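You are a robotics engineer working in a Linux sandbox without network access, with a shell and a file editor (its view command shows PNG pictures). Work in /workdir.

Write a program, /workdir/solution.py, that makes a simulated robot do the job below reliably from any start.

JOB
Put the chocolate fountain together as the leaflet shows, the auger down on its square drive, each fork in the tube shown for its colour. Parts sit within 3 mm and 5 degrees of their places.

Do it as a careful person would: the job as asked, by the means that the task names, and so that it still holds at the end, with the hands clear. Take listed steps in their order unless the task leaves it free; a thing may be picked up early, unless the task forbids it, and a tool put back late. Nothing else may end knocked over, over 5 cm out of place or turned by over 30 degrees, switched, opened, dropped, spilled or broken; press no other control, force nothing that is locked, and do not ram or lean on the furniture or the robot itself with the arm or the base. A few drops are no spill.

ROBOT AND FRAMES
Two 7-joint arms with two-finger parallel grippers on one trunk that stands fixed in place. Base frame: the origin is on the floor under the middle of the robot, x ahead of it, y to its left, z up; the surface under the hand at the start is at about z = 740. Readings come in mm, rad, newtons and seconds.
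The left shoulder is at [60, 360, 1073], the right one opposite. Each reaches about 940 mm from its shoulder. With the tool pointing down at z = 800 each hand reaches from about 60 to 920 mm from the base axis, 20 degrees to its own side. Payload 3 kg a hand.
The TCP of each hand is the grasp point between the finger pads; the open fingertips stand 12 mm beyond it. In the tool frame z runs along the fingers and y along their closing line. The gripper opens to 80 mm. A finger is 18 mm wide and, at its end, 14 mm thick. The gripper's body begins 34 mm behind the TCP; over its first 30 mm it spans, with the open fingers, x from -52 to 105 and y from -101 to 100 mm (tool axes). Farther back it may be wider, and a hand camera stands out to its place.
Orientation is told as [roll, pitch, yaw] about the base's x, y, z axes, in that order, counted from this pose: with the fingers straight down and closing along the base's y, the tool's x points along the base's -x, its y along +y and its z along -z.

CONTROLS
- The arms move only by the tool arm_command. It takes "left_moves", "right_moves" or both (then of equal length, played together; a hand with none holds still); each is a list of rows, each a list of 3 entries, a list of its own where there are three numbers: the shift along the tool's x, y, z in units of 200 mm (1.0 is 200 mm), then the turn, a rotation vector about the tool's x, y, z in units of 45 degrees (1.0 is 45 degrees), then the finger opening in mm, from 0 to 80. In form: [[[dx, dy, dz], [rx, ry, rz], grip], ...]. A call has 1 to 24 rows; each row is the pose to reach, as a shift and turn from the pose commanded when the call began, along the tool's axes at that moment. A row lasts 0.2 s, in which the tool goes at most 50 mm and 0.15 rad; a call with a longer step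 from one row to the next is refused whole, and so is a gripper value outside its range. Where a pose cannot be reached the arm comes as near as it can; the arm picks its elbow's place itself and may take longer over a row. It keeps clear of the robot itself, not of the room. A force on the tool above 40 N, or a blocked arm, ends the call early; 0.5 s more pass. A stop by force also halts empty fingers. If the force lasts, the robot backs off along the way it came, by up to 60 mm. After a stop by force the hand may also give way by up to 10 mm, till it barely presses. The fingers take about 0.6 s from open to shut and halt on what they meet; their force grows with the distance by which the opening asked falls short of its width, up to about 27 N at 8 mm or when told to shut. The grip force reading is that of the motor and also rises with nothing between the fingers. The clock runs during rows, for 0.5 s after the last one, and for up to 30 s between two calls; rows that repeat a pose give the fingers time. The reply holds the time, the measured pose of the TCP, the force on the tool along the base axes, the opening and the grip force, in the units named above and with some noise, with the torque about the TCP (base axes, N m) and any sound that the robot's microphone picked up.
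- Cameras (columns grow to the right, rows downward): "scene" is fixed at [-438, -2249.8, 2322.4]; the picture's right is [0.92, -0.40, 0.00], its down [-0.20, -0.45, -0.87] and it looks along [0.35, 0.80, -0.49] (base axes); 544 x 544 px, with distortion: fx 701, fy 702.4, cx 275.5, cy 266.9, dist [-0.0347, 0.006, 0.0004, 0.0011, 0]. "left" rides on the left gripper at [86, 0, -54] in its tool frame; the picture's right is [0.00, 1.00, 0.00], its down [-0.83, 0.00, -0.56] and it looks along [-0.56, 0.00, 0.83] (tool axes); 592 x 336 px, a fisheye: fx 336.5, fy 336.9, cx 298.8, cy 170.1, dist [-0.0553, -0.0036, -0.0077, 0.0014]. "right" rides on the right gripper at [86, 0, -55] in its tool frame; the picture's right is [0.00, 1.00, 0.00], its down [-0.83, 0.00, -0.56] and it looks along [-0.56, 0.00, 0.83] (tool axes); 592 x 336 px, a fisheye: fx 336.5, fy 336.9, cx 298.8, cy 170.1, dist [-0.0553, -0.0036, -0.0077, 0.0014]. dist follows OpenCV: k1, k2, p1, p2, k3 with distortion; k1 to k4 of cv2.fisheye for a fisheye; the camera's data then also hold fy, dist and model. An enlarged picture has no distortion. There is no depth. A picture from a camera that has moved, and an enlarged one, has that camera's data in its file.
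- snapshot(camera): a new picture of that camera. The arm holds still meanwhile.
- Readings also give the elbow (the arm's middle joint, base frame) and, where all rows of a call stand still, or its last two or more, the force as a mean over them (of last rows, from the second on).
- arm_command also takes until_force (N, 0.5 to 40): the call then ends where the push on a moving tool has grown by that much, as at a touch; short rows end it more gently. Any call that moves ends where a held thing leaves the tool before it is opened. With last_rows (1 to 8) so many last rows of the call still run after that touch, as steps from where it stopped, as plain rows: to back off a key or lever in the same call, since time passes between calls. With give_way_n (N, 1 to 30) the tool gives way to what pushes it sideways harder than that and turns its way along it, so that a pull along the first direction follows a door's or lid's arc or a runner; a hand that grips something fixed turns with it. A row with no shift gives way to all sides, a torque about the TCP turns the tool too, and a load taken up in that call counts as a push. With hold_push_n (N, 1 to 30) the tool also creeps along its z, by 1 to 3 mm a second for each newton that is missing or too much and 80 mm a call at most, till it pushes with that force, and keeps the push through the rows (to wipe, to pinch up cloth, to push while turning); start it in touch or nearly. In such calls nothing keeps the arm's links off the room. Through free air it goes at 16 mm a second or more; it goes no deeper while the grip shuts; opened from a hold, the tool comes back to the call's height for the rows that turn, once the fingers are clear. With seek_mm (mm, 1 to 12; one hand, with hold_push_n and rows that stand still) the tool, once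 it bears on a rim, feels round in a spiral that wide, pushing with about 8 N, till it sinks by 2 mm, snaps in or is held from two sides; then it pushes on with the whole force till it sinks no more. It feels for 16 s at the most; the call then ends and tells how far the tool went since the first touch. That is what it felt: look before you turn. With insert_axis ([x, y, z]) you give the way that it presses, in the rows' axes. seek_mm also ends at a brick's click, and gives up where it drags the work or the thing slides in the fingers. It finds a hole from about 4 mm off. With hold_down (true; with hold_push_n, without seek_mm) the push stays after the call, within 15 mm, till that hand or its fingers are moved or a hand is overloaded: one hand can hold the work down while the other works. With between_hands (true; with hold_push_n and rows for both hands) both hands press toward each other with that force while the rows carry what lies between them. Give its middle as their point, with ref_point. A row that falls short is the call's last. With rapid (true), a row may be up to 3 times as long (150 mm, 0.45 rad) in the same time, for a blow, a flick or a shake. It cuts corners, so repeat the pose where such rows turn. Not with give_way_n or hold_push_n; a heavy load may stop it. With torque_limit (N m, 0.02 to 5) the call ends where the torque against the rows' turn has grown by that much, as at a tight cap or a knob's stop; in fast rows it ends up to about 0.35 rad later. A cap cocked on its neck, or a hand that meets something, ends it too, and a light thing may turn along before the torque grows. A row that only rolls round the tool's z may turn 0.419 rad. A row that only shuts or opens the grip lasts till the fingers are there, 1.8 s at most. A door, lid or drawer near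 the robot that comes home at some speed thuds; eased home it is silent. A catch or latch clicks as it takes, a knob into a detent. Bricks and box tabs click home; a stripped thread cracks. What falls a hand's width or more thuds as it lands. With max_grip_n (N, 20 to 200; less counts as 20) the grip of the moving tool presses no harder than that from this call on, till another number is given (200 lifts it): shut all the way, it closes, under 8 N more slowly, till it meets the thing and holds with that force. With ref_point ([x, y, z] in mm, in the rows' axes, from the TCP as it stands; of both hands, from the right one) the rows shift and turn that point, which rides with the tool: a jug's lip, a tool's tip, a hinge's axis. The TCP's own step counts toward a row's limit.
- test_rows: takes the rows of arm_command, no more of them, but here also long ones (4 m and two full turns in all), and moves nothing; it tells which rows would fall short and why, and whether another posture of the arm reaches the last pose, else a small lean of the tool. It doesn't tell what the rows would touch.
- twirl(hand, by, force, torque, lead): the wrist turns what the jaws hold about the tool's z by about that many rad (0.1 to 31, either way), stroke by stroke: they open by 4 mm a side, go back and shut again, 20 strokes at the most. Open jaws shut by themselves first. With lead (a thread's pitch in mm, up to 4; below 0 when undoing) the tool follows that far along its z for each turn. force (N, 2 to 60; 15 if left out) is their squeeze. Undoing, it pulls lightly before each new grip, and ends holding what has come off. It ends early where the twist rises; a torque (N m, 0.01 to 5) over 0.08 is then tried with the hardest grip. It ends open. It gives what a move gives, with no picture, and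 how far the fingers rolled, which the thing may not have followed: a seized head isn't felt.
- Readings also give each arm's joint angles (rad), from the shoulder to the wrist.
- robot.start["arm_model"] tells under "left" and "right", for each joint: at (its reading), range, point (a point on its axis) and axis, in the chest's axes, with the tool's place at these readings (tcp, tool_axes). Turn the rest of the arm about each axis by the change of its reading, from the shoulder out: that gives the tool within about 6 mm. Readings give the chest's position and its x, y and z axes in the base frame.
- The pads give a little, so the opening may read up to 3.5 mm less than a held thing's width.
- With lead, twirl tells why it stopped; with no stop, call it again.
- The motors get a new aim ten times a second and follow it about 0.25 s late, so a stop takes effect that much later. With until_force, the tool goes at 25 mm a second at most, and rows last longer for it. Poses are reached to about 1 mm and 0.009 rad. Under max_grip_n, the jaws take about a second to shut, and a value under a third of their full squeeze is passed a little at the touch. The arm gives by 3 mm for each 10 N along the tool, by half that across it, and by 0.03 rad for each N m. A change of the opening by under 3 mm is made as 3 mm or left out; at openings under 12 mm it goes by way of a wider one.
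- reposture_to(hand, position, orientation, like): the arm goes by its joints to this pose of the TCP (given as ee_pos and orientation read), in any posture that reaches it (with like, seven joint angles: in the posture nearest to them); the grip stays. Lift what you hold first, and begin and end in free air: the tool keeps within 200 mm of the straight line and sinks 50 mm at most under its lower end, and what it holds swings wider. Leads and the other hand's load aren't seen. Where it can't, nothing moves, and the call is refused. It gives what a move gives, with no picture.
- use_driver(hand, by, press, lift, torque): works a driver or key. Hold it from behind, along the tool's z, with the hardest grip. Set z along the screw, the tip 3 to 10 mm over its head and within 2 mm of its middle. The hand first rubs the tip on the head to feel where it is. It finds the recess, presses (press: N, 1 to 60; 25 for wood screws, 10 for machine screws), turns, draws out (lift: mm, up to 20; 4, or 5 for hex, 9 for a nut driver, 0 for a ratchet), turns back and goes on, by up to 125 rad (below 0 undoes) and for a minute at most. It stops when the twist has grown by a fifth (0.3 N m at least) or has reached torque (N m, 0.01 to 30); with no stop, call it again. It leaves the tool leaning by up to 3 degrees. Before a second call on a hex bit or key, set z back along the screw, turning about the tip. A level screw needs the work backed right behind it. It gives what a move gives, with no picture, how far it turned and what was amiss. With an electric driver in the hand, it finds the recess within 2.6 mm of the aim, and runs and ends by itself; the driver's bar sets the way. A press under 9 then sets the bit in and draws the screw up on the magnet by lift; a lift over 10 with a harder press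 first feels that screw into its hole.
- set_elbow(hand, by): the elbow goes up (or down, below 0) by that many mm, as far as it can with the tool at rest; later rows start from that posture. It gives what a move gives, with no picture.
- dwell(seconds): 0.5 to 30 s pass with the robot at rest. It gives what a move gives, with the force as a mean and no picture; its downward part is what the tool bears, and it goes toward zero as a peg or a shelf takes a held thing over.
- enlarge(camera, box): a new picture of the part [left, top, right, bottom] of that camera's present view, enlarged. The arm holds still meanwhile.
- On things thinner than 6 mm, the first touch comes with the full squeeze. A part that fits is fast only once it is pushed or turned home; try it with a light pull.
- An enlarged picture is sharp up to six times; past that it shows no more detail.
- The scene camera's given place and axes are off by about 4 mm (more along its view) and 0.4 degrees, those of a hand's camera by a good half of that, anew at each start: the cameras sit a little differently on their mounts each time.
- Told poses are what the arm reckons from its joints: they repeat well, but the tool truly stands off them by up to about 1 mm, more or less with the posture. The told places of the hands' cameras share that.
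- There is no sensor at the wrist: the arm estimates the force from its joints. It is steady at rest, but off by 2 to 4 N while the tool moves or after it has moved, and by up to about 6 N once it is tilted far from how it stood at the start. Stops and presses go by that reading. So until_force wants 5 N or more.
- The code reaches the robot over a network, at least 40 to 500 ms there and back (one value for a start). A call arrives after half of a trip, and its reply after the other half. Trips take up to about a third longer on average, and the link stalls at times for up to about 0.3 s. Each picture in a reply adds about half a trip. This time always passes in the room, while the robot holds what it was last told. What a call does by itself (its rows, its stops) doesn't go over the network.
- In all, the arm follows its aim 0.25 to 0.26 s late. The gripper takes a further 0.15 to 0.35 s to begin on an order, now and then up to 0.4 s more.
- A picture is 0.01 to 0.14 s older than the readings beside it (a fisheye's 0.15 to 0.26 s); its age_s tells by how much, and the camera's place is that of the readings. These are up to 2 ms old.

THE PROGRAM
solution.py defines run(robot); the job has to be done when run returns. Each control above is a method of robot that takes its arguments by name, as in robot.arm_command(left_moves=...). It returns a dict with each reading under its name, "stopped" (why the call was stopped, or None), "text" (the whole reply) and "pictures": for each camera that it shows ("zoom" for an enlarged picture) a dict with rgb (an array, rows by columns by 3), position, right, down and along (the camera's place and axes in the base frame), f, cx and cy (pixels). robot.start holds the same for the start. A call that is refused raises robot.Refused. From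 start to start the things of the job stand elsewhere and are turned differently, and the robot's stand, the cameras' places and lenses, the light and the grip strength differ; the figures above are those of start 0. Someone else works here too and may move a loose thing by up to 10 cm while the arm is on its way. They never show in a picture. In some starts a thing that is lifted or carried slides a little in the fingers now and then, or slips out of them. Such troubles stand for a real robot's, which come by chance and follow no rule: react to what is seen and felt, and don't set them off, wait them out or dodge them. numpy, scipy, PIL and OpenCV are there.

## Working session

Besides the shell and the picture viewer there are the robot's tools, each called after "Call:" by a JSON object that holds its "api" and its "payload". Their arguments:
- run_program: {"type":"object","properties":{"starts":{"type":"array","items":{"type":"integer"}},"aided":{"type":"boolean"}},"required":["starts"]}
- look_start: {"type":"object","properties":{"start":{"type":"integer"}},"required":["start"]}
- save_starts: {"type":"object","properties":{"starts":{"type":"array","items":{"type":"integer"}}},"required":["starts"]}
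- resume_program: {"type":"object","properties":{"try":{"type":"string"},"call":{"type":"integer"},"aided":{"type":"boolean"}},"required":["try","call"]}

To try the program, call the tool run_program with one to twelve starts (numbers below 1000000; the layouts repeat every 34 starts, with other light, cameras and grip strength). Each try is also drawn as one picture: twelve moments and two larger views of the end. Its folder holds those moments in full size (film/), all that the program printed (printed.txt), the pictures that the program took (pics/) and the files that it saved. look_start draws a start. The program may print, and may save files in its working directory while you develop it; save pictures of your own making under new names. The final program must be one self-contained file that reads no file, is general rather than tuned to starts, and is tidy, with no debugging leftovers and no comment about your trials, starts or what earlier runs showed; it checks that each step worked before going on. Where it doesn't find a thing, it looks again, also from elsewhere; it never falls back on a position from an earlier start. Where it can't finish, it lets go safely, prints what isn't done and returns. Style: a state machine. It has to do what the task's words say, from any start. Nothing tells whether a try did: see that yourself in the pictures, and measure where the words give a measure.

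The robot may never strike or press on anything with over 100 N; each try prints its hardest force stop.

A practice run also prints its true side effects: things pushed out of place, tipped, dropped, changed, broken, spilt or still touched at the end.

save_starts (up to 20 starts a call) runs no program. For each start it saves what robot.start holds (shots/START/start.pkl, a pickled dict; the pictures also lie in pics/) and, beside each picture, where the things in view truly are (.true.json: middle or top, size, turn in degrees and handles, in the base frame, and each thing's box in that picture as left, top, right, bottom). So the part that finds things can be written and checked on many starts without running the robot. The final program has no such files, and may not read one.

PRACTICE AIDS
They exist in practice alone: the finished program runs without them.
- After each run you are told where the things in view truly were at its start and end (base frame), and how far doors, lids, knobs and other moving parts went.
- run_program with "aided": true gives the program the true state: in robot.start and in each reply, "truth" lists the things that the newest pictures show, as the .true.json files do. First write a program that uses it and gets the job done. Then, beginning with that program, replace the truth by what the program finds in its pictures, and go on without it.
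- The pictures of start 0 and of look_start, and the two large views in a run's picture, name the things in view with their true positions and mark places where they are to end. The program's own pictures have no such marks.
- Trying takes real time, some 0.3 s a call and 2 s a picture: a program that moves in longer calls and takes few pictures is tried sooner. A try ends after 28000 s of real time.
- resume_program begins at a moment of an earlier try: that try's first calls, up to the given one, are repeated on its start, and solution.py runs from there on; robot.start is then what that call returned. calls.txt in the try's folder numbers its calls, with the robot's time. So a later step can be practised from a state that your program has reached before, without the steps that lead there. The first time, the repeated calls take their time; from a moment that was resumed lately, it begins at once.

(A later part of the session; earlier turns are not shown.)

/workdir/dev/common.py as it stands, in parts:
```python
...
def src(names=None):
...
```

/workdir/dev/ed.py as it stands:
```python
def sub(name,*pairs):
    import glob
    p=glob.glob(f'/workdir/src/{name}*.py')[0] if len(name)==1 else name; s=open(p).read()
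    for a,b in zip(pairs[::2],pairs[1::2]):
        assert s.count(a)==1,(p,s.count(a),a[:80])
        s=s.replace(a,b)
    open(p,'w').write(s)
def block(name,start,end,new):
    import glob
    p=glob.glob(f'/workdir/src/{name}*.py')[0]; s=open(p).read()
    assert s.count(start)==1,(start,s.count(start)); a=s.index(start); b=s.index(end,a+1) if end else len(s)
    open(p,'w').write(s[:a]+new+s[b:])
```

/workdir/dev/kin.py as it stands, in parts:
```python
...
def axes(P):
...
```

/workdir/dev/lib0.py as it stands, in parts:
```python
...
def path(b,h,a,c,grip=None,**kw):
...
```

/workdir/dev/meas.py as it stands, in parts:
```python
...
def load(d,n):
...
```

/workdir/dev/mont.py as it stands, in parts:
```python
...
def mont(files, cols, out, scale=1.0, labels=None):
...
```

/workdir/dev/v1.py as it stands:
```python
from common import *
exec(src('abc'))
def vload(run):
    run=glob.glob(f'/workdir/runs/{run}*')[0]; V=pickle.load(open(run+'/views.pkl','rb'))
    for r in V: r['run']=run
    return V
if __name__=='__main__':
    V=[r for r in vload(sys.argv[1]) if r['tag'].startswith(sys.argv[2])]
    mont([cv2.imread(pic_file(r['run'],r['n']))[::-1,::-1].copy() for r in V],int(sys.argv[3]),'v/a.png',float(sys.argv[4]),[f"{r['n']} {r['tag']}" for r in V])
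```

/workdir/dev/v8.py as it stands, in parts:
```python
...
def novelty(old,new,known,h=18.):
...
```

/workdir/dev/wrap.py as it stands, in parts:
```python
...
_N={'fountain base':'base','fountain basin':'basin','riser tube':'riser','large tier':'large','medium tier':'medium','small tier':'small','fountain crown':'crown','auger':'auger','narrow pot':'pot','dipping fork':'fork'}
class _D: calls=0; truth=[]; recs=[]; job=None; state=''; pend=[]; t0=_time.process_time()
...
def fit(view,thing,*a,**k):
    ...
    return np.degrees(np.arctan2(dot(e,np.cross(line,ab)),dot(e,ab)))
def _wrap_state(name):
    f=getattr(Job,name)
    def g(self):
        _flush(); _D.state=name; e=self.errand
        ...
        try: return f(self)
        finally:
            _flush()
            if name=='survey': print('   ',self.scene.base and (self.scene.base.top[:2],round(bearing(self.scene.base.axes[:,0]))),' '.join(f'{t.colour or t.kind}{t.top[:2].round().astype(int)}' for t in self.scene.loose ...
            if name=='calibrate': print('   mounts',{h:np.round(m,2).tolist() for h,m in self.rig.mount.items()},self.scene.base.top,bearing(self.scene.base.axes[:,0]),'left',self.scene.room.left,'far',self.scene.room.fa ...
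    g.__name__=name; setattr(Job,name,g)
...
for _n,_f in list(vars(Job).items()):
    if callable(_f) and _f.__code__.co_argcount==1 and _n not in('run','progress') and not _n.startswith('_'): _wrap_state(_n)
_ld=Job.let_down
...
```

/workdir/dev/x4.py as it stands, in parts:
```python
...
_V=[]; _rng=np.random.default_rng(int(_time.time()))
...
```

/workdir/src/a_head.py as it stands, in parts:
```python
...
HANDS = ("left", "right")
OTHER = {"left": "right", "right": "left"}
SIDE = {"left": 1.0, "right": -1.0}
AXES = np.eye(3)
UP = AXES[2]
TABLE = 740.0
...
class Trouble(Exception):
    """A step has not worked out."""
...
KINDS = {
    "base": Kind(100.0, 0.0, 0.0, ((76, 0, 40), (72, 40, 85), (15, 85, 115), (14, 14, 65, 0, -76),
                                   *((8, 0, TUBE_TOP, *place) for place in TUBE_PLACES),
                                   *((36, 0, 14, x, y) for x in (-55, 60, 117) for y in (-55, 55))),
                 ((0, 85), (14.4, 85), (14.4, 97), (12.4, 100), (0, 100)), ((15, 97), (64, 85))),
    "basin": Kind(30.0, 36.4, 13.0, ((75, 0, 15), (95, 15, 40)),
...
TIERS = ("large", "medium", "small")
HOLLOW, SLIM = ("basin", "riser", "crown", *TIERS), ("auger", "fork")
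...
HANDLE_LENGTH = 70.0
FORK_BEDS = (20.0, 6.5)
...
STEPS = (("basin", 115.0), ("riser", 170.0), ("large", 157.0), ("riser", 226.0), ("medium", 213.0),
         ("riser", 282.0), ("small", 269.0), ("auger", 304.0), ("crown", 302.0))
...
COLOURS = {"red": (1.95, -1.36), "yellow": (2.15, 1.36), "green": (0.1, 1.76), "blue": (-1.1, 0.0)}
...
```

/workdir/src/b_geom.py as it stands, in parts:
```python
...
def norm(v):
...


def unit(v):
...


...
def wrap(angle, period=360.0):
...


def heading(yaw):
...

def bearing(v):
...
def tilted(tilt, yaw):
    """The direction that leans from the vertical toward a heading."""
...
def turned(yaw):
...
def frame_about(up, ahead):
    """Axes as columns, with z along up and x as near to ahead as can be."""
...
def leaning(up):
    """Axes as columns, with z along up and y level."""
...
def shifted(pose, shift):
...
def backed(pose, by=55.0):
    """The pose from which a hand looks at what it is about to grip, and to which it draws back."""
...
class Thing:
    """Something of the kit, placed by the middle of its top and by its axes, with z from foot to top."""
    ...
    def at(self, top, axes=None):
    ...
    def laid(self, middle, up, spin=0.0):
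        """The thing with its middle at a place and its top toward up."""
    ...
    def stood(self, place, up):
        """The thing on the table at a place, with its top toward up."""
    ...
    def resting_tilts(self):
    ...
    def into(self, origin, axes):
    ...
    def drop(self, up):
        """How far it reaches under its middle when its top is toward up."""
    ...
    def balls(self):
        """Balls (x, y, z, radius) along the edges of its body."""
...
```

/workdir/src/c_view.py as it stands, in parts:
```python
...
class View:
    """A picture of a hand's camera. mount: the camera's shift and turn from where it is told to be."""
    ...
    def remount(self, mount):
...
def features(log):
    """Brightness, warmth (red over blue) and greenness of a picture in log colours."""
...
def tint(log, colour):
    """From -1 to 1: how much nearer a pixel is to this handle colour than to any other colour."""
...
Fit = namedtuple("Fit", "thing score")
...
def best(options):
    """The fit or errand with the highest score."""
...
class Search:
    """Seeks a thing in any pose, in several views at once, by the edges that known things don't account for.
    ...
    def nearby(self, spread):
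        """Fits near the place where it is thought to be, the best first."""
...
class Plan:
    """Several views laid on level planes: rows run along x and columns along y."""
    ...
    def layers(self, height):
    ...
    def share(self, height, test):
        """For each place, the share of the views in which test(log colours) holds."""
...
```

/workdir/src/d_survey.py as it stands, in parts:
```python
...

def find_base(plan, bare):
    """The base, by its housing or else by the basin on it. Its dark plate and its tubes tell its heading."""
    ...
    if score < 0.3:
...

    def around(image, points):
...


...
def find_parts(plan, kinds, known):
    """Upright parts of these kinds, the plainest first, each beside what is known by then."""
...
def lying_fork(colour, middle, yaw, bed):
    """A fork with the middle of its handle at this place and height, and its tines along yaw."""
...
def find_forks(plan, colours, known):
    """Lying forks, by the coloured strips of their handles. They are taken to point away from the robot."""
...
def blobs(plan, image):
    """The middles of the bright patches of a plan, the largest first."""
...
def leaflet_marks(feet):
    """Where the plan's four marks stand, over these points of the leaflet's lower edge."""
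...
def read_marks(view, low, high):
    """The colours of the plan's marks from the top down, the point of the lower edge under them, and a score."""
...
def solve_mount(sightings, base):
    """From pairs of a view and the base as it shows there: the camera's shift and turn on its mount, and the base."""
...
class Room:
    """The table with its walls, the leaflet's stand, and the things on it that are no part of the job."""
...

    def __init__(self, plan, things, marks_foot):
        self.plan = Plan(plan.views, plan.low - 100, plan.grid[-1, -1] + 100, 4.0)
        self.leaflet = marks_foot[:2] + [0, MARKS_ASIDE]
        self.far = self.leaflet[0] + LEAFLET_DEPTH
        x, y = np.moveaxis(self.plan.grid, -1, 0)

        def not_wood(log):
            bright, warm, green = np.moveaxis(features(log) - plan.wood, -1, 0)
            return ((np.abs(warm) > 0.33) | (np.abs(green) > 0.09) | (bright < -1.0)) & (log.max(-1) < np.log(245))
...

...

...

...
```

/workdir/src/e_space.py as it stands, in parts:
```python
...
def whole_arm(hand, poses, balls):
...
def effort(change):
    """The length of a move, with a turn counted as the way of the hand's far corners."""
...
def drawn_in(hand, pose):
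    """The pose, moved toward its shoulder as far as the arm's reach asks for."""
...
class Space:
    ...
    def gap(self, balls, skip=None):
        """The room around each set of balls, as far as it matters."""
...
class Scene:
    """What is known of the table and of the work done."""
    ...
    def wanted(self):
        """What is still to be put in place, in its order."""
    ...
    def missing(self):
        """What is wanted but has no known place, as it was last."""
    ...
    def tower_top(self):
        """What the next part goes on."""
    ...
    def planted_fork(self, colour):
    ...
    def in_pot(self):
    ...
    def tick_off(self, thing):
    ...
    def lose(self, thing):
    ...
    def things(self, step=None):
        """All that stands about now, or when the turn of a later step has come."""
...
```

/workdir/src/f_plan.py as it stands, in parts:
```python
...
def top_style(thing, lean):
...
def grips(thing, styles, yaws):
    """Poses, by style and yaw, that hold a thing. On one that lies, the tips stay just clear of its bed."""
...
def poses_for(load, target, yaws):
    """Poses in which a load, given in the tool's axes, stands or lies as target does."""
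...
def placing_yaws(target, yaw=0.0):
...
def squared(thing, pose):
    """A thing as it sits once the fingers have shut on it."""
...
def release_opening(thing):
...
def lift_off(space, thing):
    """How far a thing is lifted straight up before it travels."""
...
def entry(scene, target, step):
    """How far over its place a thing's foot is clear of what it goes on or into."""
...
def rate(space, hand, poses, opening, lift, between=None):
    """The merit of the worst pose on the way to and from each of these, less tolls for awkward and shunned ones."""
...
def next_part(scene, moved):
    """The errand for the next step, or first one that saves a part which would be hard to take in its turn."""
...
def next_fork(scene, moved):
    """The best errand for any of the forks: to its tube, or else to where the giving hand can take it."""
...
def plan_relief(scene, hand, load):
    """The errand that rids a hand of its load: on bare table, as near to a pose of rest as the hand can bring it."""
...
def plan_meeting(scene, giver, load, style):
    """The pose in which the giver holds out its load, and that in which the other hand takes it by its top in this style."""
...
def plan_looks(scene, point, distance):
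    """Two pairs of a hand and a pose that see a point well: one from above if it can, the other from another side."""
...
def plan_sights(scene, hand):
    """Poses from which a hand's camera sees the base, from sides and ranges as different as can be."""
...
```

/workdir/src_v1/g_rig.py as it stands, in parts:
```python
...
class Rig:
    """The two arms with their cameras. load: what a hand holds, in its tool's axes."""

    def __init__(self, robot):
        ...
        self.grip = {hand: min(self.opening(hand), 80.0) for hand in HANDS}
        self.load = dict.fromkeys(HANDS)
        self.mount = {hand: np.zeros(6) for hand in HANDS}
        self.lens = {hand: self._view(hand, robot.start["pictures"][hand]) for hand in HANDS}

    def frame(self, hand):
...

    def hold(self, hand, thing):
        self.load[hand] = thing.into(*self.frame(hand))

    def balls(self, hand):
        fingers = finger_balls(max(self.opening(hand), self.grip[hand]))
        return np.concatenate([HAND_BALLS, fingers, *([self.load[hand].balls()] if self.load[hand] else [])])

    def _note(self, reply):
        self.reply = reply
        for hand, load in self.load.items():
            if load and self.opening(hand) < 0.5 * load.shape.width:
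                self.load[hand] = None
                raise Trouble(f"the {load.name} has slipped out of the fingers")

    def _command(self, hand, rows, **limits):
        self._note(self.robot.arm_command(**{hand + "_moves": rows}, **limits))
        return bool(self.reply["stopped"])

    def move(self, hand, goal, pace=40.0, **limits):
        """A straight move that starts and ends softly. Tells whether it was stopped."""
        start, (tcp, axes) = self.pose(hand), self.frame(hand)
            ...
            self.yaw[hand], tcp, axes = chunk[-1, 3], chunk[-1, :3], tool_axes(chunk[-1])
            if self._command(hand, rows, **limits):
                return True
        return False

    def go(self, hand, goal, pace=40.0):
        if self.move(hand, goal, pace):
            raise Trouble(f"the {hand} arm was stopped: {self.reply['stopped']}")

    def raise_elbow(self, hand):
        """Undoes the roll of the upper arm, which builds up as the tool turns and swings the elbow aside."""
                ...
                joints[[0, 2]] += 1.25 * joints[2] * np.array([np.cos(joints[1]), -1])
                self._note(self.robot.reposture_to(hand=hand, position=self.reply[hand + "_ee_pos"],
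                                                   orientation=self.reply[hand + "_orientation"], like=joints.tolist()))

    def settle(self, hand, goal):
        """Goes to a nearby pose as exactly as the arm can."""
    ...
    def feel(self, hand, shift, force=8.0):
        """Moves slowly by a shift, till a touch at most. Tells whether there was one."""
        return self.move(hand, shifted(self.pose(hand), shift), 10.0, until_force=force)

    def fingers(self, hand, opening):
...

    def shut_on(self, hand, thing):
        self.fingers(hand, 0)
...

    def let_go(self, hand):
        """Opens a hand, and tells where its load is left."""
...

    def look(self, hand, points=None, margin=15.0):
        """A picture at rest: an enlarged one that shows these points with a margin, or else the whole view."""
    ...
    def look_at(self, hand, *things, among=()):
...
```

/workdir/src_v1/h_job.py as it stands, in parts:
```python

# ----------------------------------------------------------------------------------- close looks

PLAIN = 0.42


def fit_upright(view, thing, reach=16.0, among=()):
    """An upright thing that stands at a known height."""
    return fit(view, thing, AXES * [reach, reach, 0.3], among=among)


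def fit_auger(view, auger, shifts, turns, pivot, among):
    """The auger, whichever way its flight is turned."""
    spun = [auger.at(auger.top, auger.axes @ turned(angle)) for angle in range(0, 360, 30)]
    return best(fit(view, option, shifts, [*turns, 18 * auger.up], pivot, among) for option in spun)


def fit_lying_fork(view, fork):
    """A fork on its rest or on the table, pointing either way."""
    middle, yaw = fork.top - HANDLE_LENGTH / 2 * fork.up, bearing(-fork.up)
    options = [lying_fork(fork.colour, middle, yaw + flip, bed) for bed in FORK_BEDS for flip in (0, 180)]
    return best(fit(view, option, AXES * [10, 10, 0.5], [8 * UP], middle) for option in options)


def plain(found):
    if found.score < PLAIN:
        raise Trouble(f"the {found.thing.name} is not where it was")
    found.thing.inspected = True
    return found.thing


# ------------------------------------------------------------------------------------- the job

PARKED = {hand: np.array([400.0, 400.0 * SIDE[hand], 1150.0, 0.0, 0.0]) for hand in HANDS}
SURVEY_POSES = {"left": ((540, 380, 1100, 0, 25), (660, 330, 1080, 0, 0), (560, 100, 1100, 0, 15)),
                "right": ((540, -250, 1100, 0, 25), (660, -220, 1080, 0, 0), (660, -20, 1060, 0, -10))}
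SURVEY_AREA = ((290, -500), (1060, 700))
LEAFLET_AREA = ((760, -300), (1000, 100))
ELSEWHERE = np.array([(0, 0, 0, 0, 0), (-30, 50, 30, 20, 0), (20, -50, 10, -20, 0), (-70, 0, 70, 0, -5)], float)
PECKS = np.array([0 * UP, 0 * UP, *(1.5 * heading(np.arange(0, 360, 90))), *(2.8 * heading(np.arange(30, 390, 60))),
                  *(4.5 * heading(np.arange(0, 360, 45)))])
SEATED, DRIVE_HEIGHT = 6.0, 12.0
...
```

```bash
cd /workdir/dev; cat > e11.py <<'EOF'
from ed import *
sub('g','''    """The two arms with their cameras. load: what a hand holds, in its tool's axes."""''',
'''    """The two arms with their cameras. load: what a hand holds, in its tool's axes. last: where a load was last felt."""''',
'''        self.load = dict.fromkeys(HANDS)
''','''        self.load, self.last = dict.fromkeys(HANDS), None
''',
'''    def hold(self, hand, thing):
        self.load[hand] = thing.into(*self.frame(hand))
''','''    def hold(self, hand, thing):
        self.load[hand], self.last = thing.into(*self.frame(hand)), thing

    def holder(self):
        return next((hand for hand in HANDS if self.load[hand]), None)
''',
'''        for hand, load in self.load.items():
            if load and self.opening(hand) < 0.5 * load.shape.width:
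                self.load[hand] = None
                raise Trouble(f"the {load.name} has slipped out of the fingers")

    def _command(self, hand, rows, **limits):
        self._note(self.robot.arm_command(**{hand + "_moves": rows}, **limits))
        return bool(self.reply["stopped"])
''','''        for hand in filter(self.load.get, HANDS):
            self.last = self.held(hand)
            if self.opening(hand) < 0.5 * self.last.shape.width:
                self.load[hand] = None
                raise Trouble(f"the {self.last.name} has slipped out of the fingers")

    def _command(self, hand, rows, **limits):
        """Tells why the rows were stopped, if they were. If that is a loss of the load, the fingers get time to show it."""
        self._note(self.robot.arm_command(**{hand + "_moves": rows}, **limits))
        stopped = self.reply["stopped"]
        if stopped and "left the tool" in stopped:
            self._note(self.robot.dwell(seconds=1.5))
            raise Trouble(f"the {hand} hand has lost its hold")
        return stopped
''',
'''Tells whether it was stopped."""''','''Tells why it was stopped, if it was."""''',
'''            if self._command(hand, rows, **limits):
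                return True
        return False

    def go(self, hand, goal, pace=40.0):
        if self.move(hand, goal, pace):
            raise Trouble(f"the {hand} arm was stopped: {self.reply['stopped']}")
''','''            if stopped := self._command(hand, rows, **limits):
                return stopped

    def go(self, hand, goal, pace=40.0):
        if stopped := self.move(hand, goal, pace):
            raise Trouble(f"the {hand} arm was stopped: {stopped}")

    def lift(self, hand, by):
        self.go(hand, shifted(self.pose(hand), by * UP), 15.0)
''',
'''                self._note(self.robot.reposture_to(hand=hand, position=self.reply[hand + "_ee_pos"],
                                                   orientation=self.reply[hand + "_orientation"], like=joints.tolist()))
''','''                with contextlib.suppress(self.robot.Refused):
                    self._note(self.robot.reposture_to(hand=hand, position=self.reply[hand + "_ee_pos"],
                                                       orientation=self.reply[hand + "_orientation"], like=joints.tolist()))
''',
'''        return self.move(hand, shifted(self.pose(hand), shift), 10.0, until_force=force)
''','''        return bool(self.move(hand, shifted(self.pose(hand), shift), 10.0, until_force=force))
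''')
block('g','    def shut_on(','    def let_go(','''    def grasp(self, hand, thing, pose, width):
        """Comes in from the backed pose and shuts the fingers on a thing."""
        opening = self.grip[hand]
        self.settle(hand, backed(pose))
        if self.feel(hand, pose[:3] - self.pose(hand)[:3]):
            if norm(pose[:3] - self.pose(hand)[:3]) > 2.5:
                raise Trouble(f"the {hand} hand has met something on its way to the {thing.name}")
            self.go(hand, backed(self.pose(hand), 1.5), 5.0)
        self.fingers(hand, 0)
        if abs(self.opening(hand) - width) > 4:
            self.fingers(hand, opening)
            raise Trouble(f"the fingers have not caught the {thing.name}")
        self.hold(hand, squared(thing, self.pose(hand)))

''')
open('/workdir/src/h_job.py','w').write('''

# ----------------------------------------------------------------------------------- close looks

PLAIN = 0.42


def fit_upright(view, thing, reach=16.0, among=()):
    """An upright thing that stands at a known height."""
    return fit(view, thing, AXES * [reach, reach, 0.3], among=among)


def fit_auger(view, auger, shifts, turns, pivot, among):
    """The auger, whichever way its flight is turned."""
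    spun = [auger.at(auger.top, auger.axes @ turned(angle)) for angle in range(0, 360, 30)]
    return best(fit(view, option, shifts, [*turns, 18 * auger.up], pivot, among) for option in spun)


def fit_potted(view, scene):
    """The auger in its pot, in which it may lean. The pot is found anew if it shows."""
    pot = fit_upright(view, scene.pot)
    if pot.score > PLAIN + 0.1:
        scene.pot = pot.thing
    auger, reach = scene.in_pot(), 1.2 if pot.score > PLAIN + 0.1 else 3.0
    return fit_auger(view, auger, AXES * [reach, reach, 0.5], 5 * AXES[:2], auger.foot + 35 * UP, [scene.pot])


def fit_lying_fork(view, fork):
    """A fork on its rest or on the table, pointing either way."""
    middle, yaw = fork.top - HANDLE_LENGTH / 2 * fork.up, bearing(-fork.up)
    options = [lying_fork(fork.colour, middle, yaw + flip, bed) for bed in FORK_BEDS for flip in (0, 180)]
    return best(fit(view, option, AXES * [10, 10, 0.5], [8 * UP], middle) for option in options)


def fit_loose(view, thing, scene):
    """A loose thing, near the place and in the pose in which it is thought to be."""
    if thing.kind == "fork" and abs(thing.tilt - 90) < 0.3:
        return fit_lying_fork(view, thing)
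    if thing.kind == "auger" and thing.tilt < 10 and norm(thing.foot - scene.pot.foot) < 20:
        return fit_potted(view, scene)
    if thing.tilt < 0.3 and abs(thing.foot[2] - TABLE) < 1:
        kinds = TIERS if thing.kind in TIERS else [thing.kind]
        found = best(fit_upright(view, Thing(kind, thing.foot + KINDS[kind].height * UP)) for kind in kinds)
        return found if found.thing.kind == thing.kind else Fit(thing, 0.0)
    turns = [5 * UP, 2 * leaning(thing.up)[:, 1], *[20 * thing.up] * (thing.kind in SLIM)]
    return fit(view, thing, AXES * [6, 6, 1.5], turns, thing.middle, scene.things())


def fit_across(views, thing, among):
    """A thing laid on several views in turn, each time across the line of sight."""
    scores = []
    for view, reach in zip(views * 2, np.linspace(4.0, 1.5, 2 * len(views))):
        across = frame_about(unit(thing.middle - view.place), AXES[0]).T[:2]
        turns = [*(reach * 60 / max(thing.shape.height, 40) * thing.axes.T[:2]), *[20 * thing.up] * (thing.kind in SLIM)]
        thing, score = fit(view, thing, reach * across, turns, thing.middle, among)
        scores.append(score)
    return Fit(thing, np.mean(scores[len(views):]))


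def rested(thing):
    """The thing upright on the table, or a fork flat on its bed, if it is seen near to that."""
    options = [thing.at(np.r_[thing.middle[:2], TABLE + thing.shape.height], AXES)] * (thing.kind in HOLLOW)
    options += [lying_fork(thing.colour, thing.top - HANDLE_LENGTH / 2 * thing.up, bearing(-thing.up), bed) for bed in FORK_BEDS if thing.colour]
    return next((option for option in options if abs(option.tilt - thing.tilt) < 6 and abs(option.middle[2] - thing.middle[2]) < 4.5), thing)


def locate(views, lead, scene):
    """A lost thing near a lead: just as the lead has it, or in any other pose."""
    among, found = scene.things(), Search(views, lead, scene.things()).nearby(30.0)
    options = [lead, *(option.thing for option in found[:5] if option.score > 0.75 * found[0].score)]
    if lead.kind == "auger":
        options = [fit_auger(views[0], way, 3 * AXES, 3 * way.axes.T[:2], way.middle, among).thing
                   for option in options[:3] for way in (option, option.laid(option.middle, -option.up))]
    return best(fit_across(views, option, among) for option in options)


def at_home(thing, home):
    return home is not None and norm(thing.top - home.top) < 3.5 and thing.tilt < 6


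def plain(found):
    if found.score < PLAIN:
        raise Trouble(f"the {found.thing.name} is not where it was")
    found.thing.inspected = True
    return found.thing


# ------------------------------------------------------------------------------------- the job

PARKED = {hand: np.array([400.0, 400.0 * SIDE[hand], 1150.0, 0.0, 0.0]) for hand in HANDS}
SURVEY_POSES = (("left", (540, 380, 1100, 0, 25)), ("left", (660, 330, 1080, 0, 0)), ("left", (560, 100, 1100, 0, 15)),
                ("right", (540, -250, 1100, 0, 25)), ("right", (660, -220, 1080, 0, 0)), ("right", (660, -20, 1060, 0, -10)))
SURVEY_AREA = ((290, -500), (1060, 700))
LEAFLET_AREA = ((760, -300), (1000, 100))
ELSEWHERE = np.array([(0, 0, 0, 0, 0), (-30, 50, 30, 20, 0), (20, -50, 10, -20, 0), (-70, 0, 70, 0, -5)], float)
PECKS = np.array([0 * UP, 0 * UP, *(1.5 * heading(np.arange(0, 360, 90))), *(2.8 * heading(np.arange(30, 390, 60))),
                  *(4.5 * heading(np.arange(0, 360, 45)))])
SEATED, DRIVE_HEIGHT = 6.0, 12.0


class Job:
    """The state machine: each state does one thing, checks it, and returns the next state."""

    MOST_TROUBLES = 8

    def __init__(self, robot):
        self.rig, self.scene, self.faults = Rig(robot), Scene(), (Trouble, robot.Refused)
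        self.errand = self.first_views = self.leads = None
        self.troubles, self.moved = Counter(), Counter()
        self.vantage = self.misses = 0
        self.calibrated = self.retried = False

    def run(self):
        state = self.survey
        while state:
            try:
                state = state()
            except self.faults as trouble:
                print(f"{state.__name__}: {trouble}")
                self.troubles[self.progress()] += 1
                state = self.recover if self.troubles[self.progress()] < self.MOST_TROUBLES else self.give_up

    def progress(self):
        return self.scene.built + len(self.scene.planted)

    # ------------------------------------------------------------------------------ finding out

    def survey(self):
        self.vantage = self.troubles[0]
        self.first_views = self.look_over()
        plan = Plan(self.first_views, *SURVEY_AREA, 1.5)
        self.scene.base = find_base(plan, True)
        self.take_stock(plan)
        if not self.scene.pot or len(self.scene.missing()) > self.vantage:
            raise Trouble("not all of the kit is in sight")
        return self.read_leaflet

    def read_leaflet(self):
        scene, (low, high) = self.scene, np.array(LEAFLET_AREA, float)
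        corners = leaflet_marks(np.array([(x, y, TABLE) for x, y in itertools.product(*zip(low, high))]))
        first, foot, _ = read_marks(self.rig.look("right", corners.reshape(-1, 3)), low, high)
        order, foot, score = read_marks(self.rig.look("right", leaflet_marks(foot), 30), foot[:2] - 15, foot[:2] + 15)
        if order != first or score < 0.3:
            raise Trouble("the leaflet's plan cannot be read")
        print("forks, from the base's +y to its -y:", ", ".join(order))
        scene.order, scene.room = order, Room(self.first_views, scene.things(), foot)
        return self.calibrate

    def calibrate(self):
        """Finds how each hand's camera sits on its mount, from several sights of the base."""
        rig, scene = self.rig, self.scene
        for hand in reversed(HANDS):
            sightings, middle = [], scene.base.top + 62 * scene.base.axes[:, 0]
            for pose in plan_sights(scene, hand):
                self.travel(hand, pose, 80)
                view = rig.look_at(hand, scene.base)
                found = fit(view, scene.base, AXES * [10, 10, 8], [4 * UP], middle)
                found = fit(view, found.thing, AXES * 1.5, AXES * 1.0, middle)
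                if found.score > PLAIN:
                    sightings.append((view, found.thing))
            if len(sightings) < 3:
                raise Trouble(f"the {hand} camera has too few sights of the base")
            rig.mount[hand], scene.base = solve_mount(sightings, scene.base)
        for view, (hand, _) in zip(self.first_views, SURVEY_POSES):
            view.remount(rig.mount[hand])
        self.take_stock(Plan(self.first_views, *SURVEY_AREA, 1.5))
        self.calibrated = True
        self.troubles.clear()
        return self.choose

    def look_over(self):
        """Views of the whole table: from other places after each miss, and from high enough."""
        views = []
        for hand, pose in SURVEY_POSES:
            options = shifted(pose + ELSEWHERE[(self.vantage + self.misses) % len(ELSEWHERE)], np.arange(0, 300, 20)[:, None] * UP)
            options = np.array([drawn_in(hand, option) for option in options])
            self.travel(hand, options[np.argmax(self.scene.space().gap(whole_arm(hand, options, self.rig.balls(hand))) > 40)], 80)
            views.append(self.rig.look(hand))
        return views

    def take_stock(self, plan):
        scene = self.scene
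        parts = find_parts(plan, ["pot", *(kind for kind, _ in STEPS if kind != "auger")], [scene.base])
        forks = find_forks(plan, COLOURS, [scene.base, *parts])
        scene.pot = next((part for part in parts if part.kind == "pot"), scene.pot)
        scene.loose = [part for part in parts if part.kind != "pot"] + forks + ([scene.in_pot()] if scene.pot else [])
        scene.rest = np.mean([thing.middle[:2] for thing in forks or [scene.base]], 0)

    def choose(self):
        scene, self.errand, self.retried = self.scene, None, False
        if scene.missing():
            return self.resurvey
        if not scene.wanted():
            return self.finish
        if scene.built < len(STEPS):
            self.errand = next_part(scene, self.moved)
        elif all(thing.inspected for thing in scene.loose):
            self.errand = next_fork(scene, self.moved)
        else:
            return self.inspect_forks
        if self.errand.score < -40:
            raise Trouble(f"there is no way to take the {self.errand.thing.name}")
        return self.sight_tower if self.errand.purpose == "seat" else self.take

    def inspect_forks(self):
        scene = self.scene
        first = next(thing for thing in scene.loose if not thing.inspected)
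        forks = [thing for thing in scene.loose if not thing.inspected and norm(thing.top - first.top) < 125]
        hand, pose = plan_looks(scene, np.mean([fork.middle for fork in forks], 0), 240)[0]
        self.travel(hand, pose, 80)
        for fork in forks:
            scene.lose(fork)
            scene.loose.append(plain(fit_loose(self.rig.look_at(hand, fork), fork, scene)))
        return self.choose

    def sight_tower(self):
        """Looks at what the part goes on, with the hand turned as it will be then."""
        scene, hand, top = self.scene, self.errand.placer, self.scene.tower_top()
        self.travel(hand, backed(self.errand.drop), 80)
        seen = plain(fit_upright(self.rig.look_at(hand, top, among=scene.things()), top, 10, scene.things()))
        scene.base = scene.base.at(np.r_[seen.top[:2], scene.base.top[2]])
        return self.take

    # -------------------------------------------------------------------------------- handling

    def take(self):
        """Takes the errand's thing. Its place counts as unknown from the look till the fingers have it."""
        rig, scene, errand = self.rig, self.scene, self.errand
        hand, thing = errand.hand, errand.thing
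        self.travel(hand, backed(errand.pick), errand.opening)
        scene.lose(thing)
        seen = plain(fit_loose(rig.look_at(hand, thing, *[scene.pot] * (thing.kind == "auger" and not thing.lying)), thing, scene))
        if norm(seen.top - thing.top) > 14:
            scene.loose.append(seen)
            return self.choose
        standing = seen.kind in SLIM and seen.tilt < 7
        gripped = seen.at(seen.top, frame_about(UP, seen.axes[:, 0])) if standing else seen
        yaw = errand.pick[3] + seen.lying * wrap(bearing(seen.up) - bearing(thing.up))
        scene.shunned.append((hand, errand.pick))
        rig.grasp(hand, gripped, grips(gripped, [errand.style], np.array([yaw]))[0, 0], errand.style.width)
        scene.shunned.pop()
        if standing:
            rig.go(hand, shifted(rig.pose(hand), (seen.foot - seen.top) * [1, 1, 0]), 5.0)
        rig.lift(hand, lift_off(scene.space(), rig.held(hand)))
        return self.carry_on()

    def carry_on(self):
        """The state that takes the errand on from a lifted load."""
        if self.rig.holder() != self.errand.placer:
            return self.hand_over
        return {"seat": self.seat, "plant": self.plant, "aside": self.put_aside}[self.errand.purpose]

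    def fit_load(self, hand, eye):
        """The load of a hand as the camera of the hand eye shows it. It may have slid and swung between the pads."""
        held, (tcp, axes), among = self.rig.held(hand), self.rig.frame(hand), self.scene.things()
        view, across, options = self.rig.look_at(eye, held, among=among), 1.5 if eye == hand else 3.0, []
        for slide, swing in ((4, 3), (12, 9), (20, 25)):
            turns = [swing * axes[:, 1], across * np.cross(held.up, axes[:, 1]), *[8 * held.up] * (held.kind == "auger")]
            found = fit(view, held, axes.T * [[slide], [across], [slide]], turns, tcp, among)
            options.append(found._replace(score=found.score - 0.001 * swing))
        return best(options)

    def check_load(self, hand):
        self.rig.hold(hand, plain(self.fit_load(hand, hand)))

    def bring(self, hand, target, clear):
        """Carries the load to a height over its target. Tells the yaw in which to let it down."""
        yaw = self.errand.drop[3]
        poses = poses_for(self.rig.load[hand], target, placing_yaws(target, yaw))
        pose = poses[np.argmax(rate(self.scene.space(), hand, poses, release_opening(target), clear) - 0.1 * np.abs(poses[:, 3] - yaw))]
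        self.travel(hand, drawn_in(hand, shifted(pose, clear * UP)))
        return pose[3]

    def line_up(self, hand, target, clear):
        """Brings the load over its target, finds how it sits in the fingers and allows for that."""
        self.bring(hand, target, clear + 25)
        self.check_load(hand)
        return self.bring(hand, target, clear)

    def let_down(self, hand, target, yaw, height, force=8.0):
        """Lowers the load from a height over its target till it touches. Tells how high it stays."""
        pose = poses_for(self.rig.load[hand], target, np.array(yaw))
        if pose[2] + height > self.rig.pose(hand)[2] + 1:
            self.rig.lift(hand, pose[2] + height - self.rig.pose(hand)[2])
        self.rig.settle(hand, shifted(pose, height * UP))
        self.rig.feel(hand, -(height + SEATED + 4) * UP, force)
        return self.rig.pose(hand)[2] - pose[2]

    def touch_down(self, hand, target, yaw, height, rest, force=8.0):
        """Like let_down. If the load stays neither at its target nor at rest over it, it may have slid, so it is looked at."""
        high = self.let_down(hand, target, yaw, height, force)
        if min(abs(high), abs(high - rest)) > 3 and high < rest + 10:
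            self.check_load(hand)
        return self.rig.held(hand).foot[2] - target.foot[2]

    def peck(self, hand, target, yaw, clear, rest=0.0):
        """Feels about till the load sinks to its target, or to rest over it. Tells how high it stays."""
        height = clear
        for count, offset in enumerate(PECKS):
            high = self.touch_down(hand, target.at(target.top + offset), yaw, height, rest)
            if -SEATED < high < rest + SEATED:
                return high
            if high < 0 and count > 0:
                break
            height = min(high + 5, clear)
            if count % 6 == 0:
                self.rig.lift(hand, clear - high)
                self.check_load(hand)
                height = clear
        raise Trouble(f"the {target.name} does not go into its place")

    def leave(self, hand):
        """Lets go and draws back. Tells where the load is left."""
        thing = self.rig.let_go(hand)
        self.rig.go(hand, backed(self.rig.pose(hand)), 20.0)
        return thing

    def seat(self):
        hand, target = self.errand.placer, self.scene.seat(self.scene.built)
        clear, self.errand = entry(self.scene, target, self.scene.built), self.errand._replace(target=target)
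        high = self.peck(hand, target, self.line_up(hand, target, clear), clear, DRIVE_HEIGHT * (target.kind == "auger"))
        return self.turn_auger if high > SEATED else self.check_seated

    def turn_auger(self):
        """Turns the auger step by step till its socket drops over the square drive."""
        hand, target = self.errand.placer, self.errand.target
        held, yaw = self.rig.held(hand), self.rig.pose(hand)[3]
        target = target.at(np.r_[held.foot[:2], target.top[2]])
        square = wrap(bearing(target.axes[:, 0]) - bearing(held.axes[:, 0]), 90)
        for step in sorted(np.arange(-45, 45, 5.0), key=abs):
            if self.touch_down(hand, target, yaw + wrap(square + step, 90), DRIVE_HEIGHT + 3, DRIVE_HEIGHT, 6.0) < SEATED:
                return self.check_seated
        raise Trouble("the auger does not drop on its drive")

    def hand_over(self):
        rig, giver, taker = self.rig, self.errand.hand, self.errand.placer
        style = top_style(self.errand.thing, self.errand.drop[4])
        give, take = plan_meeting(self.scene, giver, rig.load[giver], style)
        self.travel(giver, give)
        self.travel(taker, backed(take), min(style.width + 22, 80), alone=False)
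        seen = plain(self.fit_load(giver, taker))
        rig.hold(giver, seen)
        rig.grasp(taker, seen, grips(seen, [style], take[3:4])[0, 0], style.width)
        rig.load[giver] = None
        rig.fingers(giver, min(self.errand.style.width + 12, 80))
        rig.go(giver, backed(rig.pose(giver)), 20.0)
        return self.carry_on()

    def plant(self):
        hand, colour = self.errand.placer, self.errand.thing.colour
        target, tube = self.scene.planted_fork(colour), self.scene.tube(colour)
        clear = entry(self.scene, target, self.scene.built)
        yaw = self.line_up(hand, target, clear + 8)
        target = target.at(plain(fit_upright(self.rig.look_at(hand, tube), tube, 12)).top + HANDLE_LENGTH * UP)
        self.errand = self.errand._replace(target=target)
        self.peck(hand, target, yaw, clear)
        return self.check_seated

    def check_seated(self):
        hand, target, among = self.errand.placer, self.errand.target, self.scene.things()
        shown = target.at(target.top, frame_about(UP, self.leave(hand).axes[:, 0]))
        found = fit(self.rig.look_at(hand, shown, among=among), shown, AXES * [4, 4, 14], among=among)
        if found.score < PLAIN - 0.1 or not at_home(found.thing, target):
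            raise Trouble(f"the {target.name} is not seen in its place")
        self.scene.tick_off(target)
        return self.choose

    def put_aside(self):
        hand, target = self.errand.placer, self.errand.target
        self.bring(hand, target, 40.0)
        found = self.fit_load(hand, hand)
        if found.score > PLAIN + 0.1:
            self.rig.hold(hand, found.thing)
        self.let_down(hand, target, self.bring(hand, target, 20.0), 20.0, 6.0)
        self.moved[target.name] += 1
        self.scene.loose.append(target.at(np.r_[self.leave(hand).top[:2], target.top[2]]))
        self.scene.loose[-1].inspected = True
        return self.choose

    def travel(self, hand, goal, opening=None, alone=True):
        """Takes a hand to a pose through free space; alone, with the other hand parked. opening: of empty fingers, at the end."""
        rig, other, laden = self.rig, OTHER[hand], bool(self.rig.load[hand])
        if alone and effort(rig.pose(other) - PARKED[other]) > 20:
            self.travel(other, PARKED[other], alone=False)
        space = self.scene.space(other=whole_arm(other, rig.pose(other), rig.balls(other)))
        for margin in (22.0, 10.0, 2.0):
            route = space.route(hand, rig.pose(hand), goal, rig.balls(hand), margin, laden)
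            if route is not None:
                break
        else:
            raise Trouble(f"the {hand} hand finds no free way")
        for leg, end in enumerate(route):
            if opening and not laden and leg == len(route) - 1:
                rig.grip[hand] = float(opening)
            start = rig.pose(hand)
            for pose in np.linspace(start, end, 2 + int(effort(end - start) / 330))[1:]:
                rig.go(hand, pose)
                if space.gap(whole_arm(hand, pose, rig.balls(hand))) > 15:
                    rig.raise_elbow(hand)
        if effort(goal - rig.pose(hand)) > 15:
            raise Trouble(f"the {hand} hand does not reach its place")

    # --------------------------------------------------------------------------- after trouble

    def recover(self):
        """Gets the hands clear of whatever they were at."""
        rig, space = self.rig, self.scene.space()
        if rig.last:
            self.scene.lose(rig.last)
        for hand in HANDS:
            if not rig.load[hand] and effort(rig.pose(hand) - PARKED[hand]) > 20:
                rig.fingers(hand, max(rig.opening(hand), rig.grip[hand], 20))
                here, back = space.gap(whole_arm(hand, np.array([rig.pose(hand), backed(rig.pose(hand))]), rig.balls(hand)))
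                if back > min(here, 5) - 1:
                    rig.go(hand, backed(rig.pose(hand)), 20.0)
        if rig.holder():
            rig.lift(rig.holder(), lift_off(space, rig.held(rig.holder())))
        rig.last = None
        return self.resurvey if self.calibrated else self.survey

    def resurvey(self):
        """Finds whether the base or the pot have been moved, and leads to what is lost."""
        scene, plan = self.scene, Plan(self.look_over(), *SURVEY_AREA, 1.5)
        with contextlib.suppress(Trouble):
            base = find_base(plan, scene.built == 0)
            if norm(base.top - scene.base.top) > 5 or abs(wrap(bearing(base.axes[:, 0]) - bearing(scene.base.axes[:, 0]))) > 4:
                scene.base = base
        for pot in find_parts(plan, ["pot"], [thing for thing in scene.things() if thing.kind not in ("pot", "auger")]):
            if norm(pot.top - scene.pot.top) > 6:
                scene.pot, scene.loose = pot, [thing for thing in scene.loose if thing.kind != "auger"]
        if self.rig.holder():
            return self.relieve
        if not scene.missing():
            return self.choose
        self.leads = find_leads(Plan(self.first_views, *SURVEY_AREA, 1.5), plan, scene, scene.missing()[0])
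        return self.search

    def search(self):
        """Looks closely at the next lead to a lost thing."""
        scene = self.scene
        if not self.leads:
            self.misses += 1
            raise Trouble(f"the {scene.missing()[0].name} is not in sight")
        lead, views = self.leads.pop(0), []
        for hand, pose in plan_looks(scene, lead.middle, (280, 330, 240)[self.misses % 3]):
            self.travel(hand, pose, 80)
            views.append(self.rig.look(hand, lead.middle[None], 60 + lead.shape.height / 2))
        found = locate(views, lead, scene)
        if found.score < PLAIN + 0.03:
            return self.search
        if at_home(found.thing, scene.home(lead)):
            scene.tick_off(lead)
        else:
            scene.loose.append(rested(found.thing))
            scene.loose[-1].inspected = True
        self.misses = 0
        return self.choose

    def relieve(self):
        """With a load in hand: tries once more with one that cannot stand by itself, and else puts it down."""
        hand = self.rig.holder()
        if self.retried or self.rig.load[hand].kind not in SLIM:
            self.errand = plan_relief(self.scene, hand, self.rig.load[hand])
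        self.retried = True
        return self.carry_on()

    # ---------------------------------------------------------------------------------- endings

    def finish(self):
        for hand in HANDS:
            self.travel(hand, PARKED[hand], alone=False)
        print("the fountain is assembled")

    def give_up(self):
        """Puts down what is held, on bare table or else where it is, draws the hands back and tells what is left to do."""
        rig, hand = self.rig, self.rig.holder()
        with contextlib.suppress(*self.faults):
            if hand:
                self.errand = plan_relief(self.scene, hand, rig.load[hand])
                self.put_aside()
        with contextlib.suppress(*self.faults):
            if rig.holder():
                rig.feel(hand, (TABLE - rig.pose(hand)[2]) * UP, 6.0)
                self.leave(hand)
        for hand in HANDS:
            with contextlib.suppress(*self.faults):
                self.travel(hand, PARKED[hand], alone=False)
        print("not done:", ", ".join(thing.name for thing in self.scene.wanted()) if self.scene.base else "the whole job")


def run(robot):
    Job(robot).run()
''')
sub('h','''def at_home(thing, home):''','''def find_leads(before, plan, scene, thing):
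    """Poses in which a lost thing may be, the likeliest first: those that it would have by design, then mere places."""
    known, home = scene.things(), scene.home(thing)
    leads = [home] if home and norm((home.top - thing.top)[:2]) < 50 else []
    if thing.kind == "auger":
        leads += [scene.in_pot()] * bool(norm((scene.pot.top - thing.top)[:2]) < 130)
    else:
        leads += find_forks(plan, [thing.colour], known) if thing.colour else find_parts(plan, [thing.kind], known)
    new = novelty(before, plan, known[1:])
    if thing.colour:
        new = new * (0.3 + plan.share(12.0, lambda log: tint(log, thing.colour) > 0.1))
    for place in [*blobs(plan, new)[:4], thing.middle[:2]]:
        if all(norm(place - lead.middle[:2]) > 35 for lead in leads):
            leads.append(thing.stood(place, tilted(thing.resting_tilts()[-1], 0.0)))
    return leads + [thing.laid(scene.base.top + 20 * UP, AXES[0]).at(scene.base.top + 80 * heading(yaw) + 20 * UP) for yaw in (0, 120, 240)]


def at_home(thing, home):''')
sub('d','''    def __init__(self, plan, things, marks_foot):
        self.plan = Plan(plan.views, plan.low - 100, plan.grid[-1, -1] + 100, 4.0)
''','''    def __init__(self, views, things, marks_foot):
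        self.plan = Plan(views, np.subtract(SURVEY_AREA[0], 100), np.add(SURVEY_AREA[1], 100), 4.0)
''','features(log) - plan.wood, -1, 0)','features(log) - wood, -1, 0)',
'''        x, y = np.moveaxis(self.plan.grid, -1, 0)
''','''        (x, y), wood = np.moveaxis(self.plan.grid, -1, 0), Plan(views, *SURVEY_AREA, 4.0).wood
''',
'''def find_base(plan, bare):''','''SURVEY_AREA = ((290, -500), (1060, 700))


def find_base(plan, bare):''')
sub('h','''SURVEY_AREA = ((290, -500), (1060, 700))
LEAFLET''','LEAFLET',
'''thing.laid(scene.base.top + 20 * UP, AXES[0]).at(scene.base.top + 80 * heading(yaw) + 20 * UP)''','''thing.laid(scene.base.top + 65 * heading(yaw) + 20 * UP, heading(yaw + 90))''')
sub('/workdir/dev/wrap.py',"_n not in('run','progress')","_n not in('run','progress','carry_on','look_over')",
"""if name=='survey': print""","""if name=='resurvey' and self.leads: print('    leads',[l.middle.round().astype(int).tolist() for l in self.leads])
            if name=='survey': print""",
"""'left',self.scene.room.left,""","""'left',self.scene.room.left,'edge',self.scene.room.edge,""",
"""def _wrap_state(name):""","""_locate=locate; _V=[]
def locate(views,lead,scene):
    t0=_time.process_time(); f=_locate(views,lead,scene); _D.pend=[]; T=[t for v in views for t in v.picture.get('truth',[]) if _N.get(t['name'])==lead.kind]
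    t=min(T,key=lambda t:norm(f.thing.middle-t['centre']),default=None)
    print(f"    locate#{views[0].picture['n']} {lead.name} lead{lead.middle} -> {f.score:.2f} {f.thing.middle} tilt {f.thing.tilt:.0f}"+(f" ERR{f.thing.middle-t['centre']} tilt{t['tilt']}" if t else '')+f" cpu {_time.process_time()-t0:.0f}")
    P=lambda t:(t.kind,t.top,t.axes,t.colour)
    _V.append(dict(views=[dict(n=v.picture['n'],pic={k:x for k,x in v.picture.items() if k!='rgb'},tcp=v.tcp,tool=v.tool,opening=v.opening) for v in views],lead=P(lead),known=[P(t) for t in scene.things()],found=P(f.thing),score=f.score)); pickle.dump(_V,open('locs.pkl','wb'))
    return f
def _wrap_state(name):""")
EOF
python e11.py; cd ..; dev/build.sh; python - <<'EOF'
import sys; sys.path.insert(0,'/workdir/dev')
from common import *
exec(src('abcde'))
from v8 import first
for run in ('022_start10','022_start2','022_start18','022_start29'):
    V=first('/workdir/runs/'+run,{'left':np.zeros(6),'right':np.zeros(6)}); P=Plan(V,*SURVEY_AREA,1.5); b=find_base(P,True); parts=find_parts(P,['pot',*(k for k,_ in STEPS if k!='auger')],[b]); F=find_forks(P,COLOURS,[b]+parts)
    R=Room(V,[b]+parts+F,np.array([875.,-125,740])); print(run,R.edge,R.left,len(parts),len(F))
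EOF
```

```text
2081 solution.py
022_start10 246.0 584.0 9 4
022_start2 278.0 592.0 9 4
022_start18 242.0 580.0 9 4
022_start29 250.0 584.0 9 4
```

```bash
cd /workdir; cat > dev/t9.py <<'EOF'
from common import *
from v8 import first
exec(src('abcde'))
ims=[]
for run in sys.argv[1:]:
    V=first(glob.glob('/workdir/runs/'+run)[0],{'left':np.zeros(6),'right':np.zeros(6)}); V=[View(v.picture,v.tcp,v.tool,80,np.zeros(6)) for v in V]; P=Plan(V,*SURVEY_AREA,1.5); b=find_base(P,True); parts=find_parts(P,['pot',*(k for k,_ in STEPS if k!='auger')],[b]); F=find_forks(P,COLOURS,[b]+parts)
    R=Room(V,[b]+parts+F,np.array([875.,-125,740])); L=list(R.plan.layers(0.)); im=np.exp(sum(l*w[...,None] for l,w in L)/(sum(w for l,w in L)[...,None]+1e-3)).clip(0,255).astype(np.uint8)[...,::-1].copy()
    im[(R.inland>0)&(R.inland<6)]=(0,0,255); im[int((R.edge-190)/4)]=(0,255,0); im[int((325-190)/4),::3]=(255,0,0)
    ims.append(im[::-1,::-1].copy())
mont(ims,2,'v/a.png',1.6)
EOF
python dev/t9.py 022_start10 022_start2
```

```text
(no output)
```

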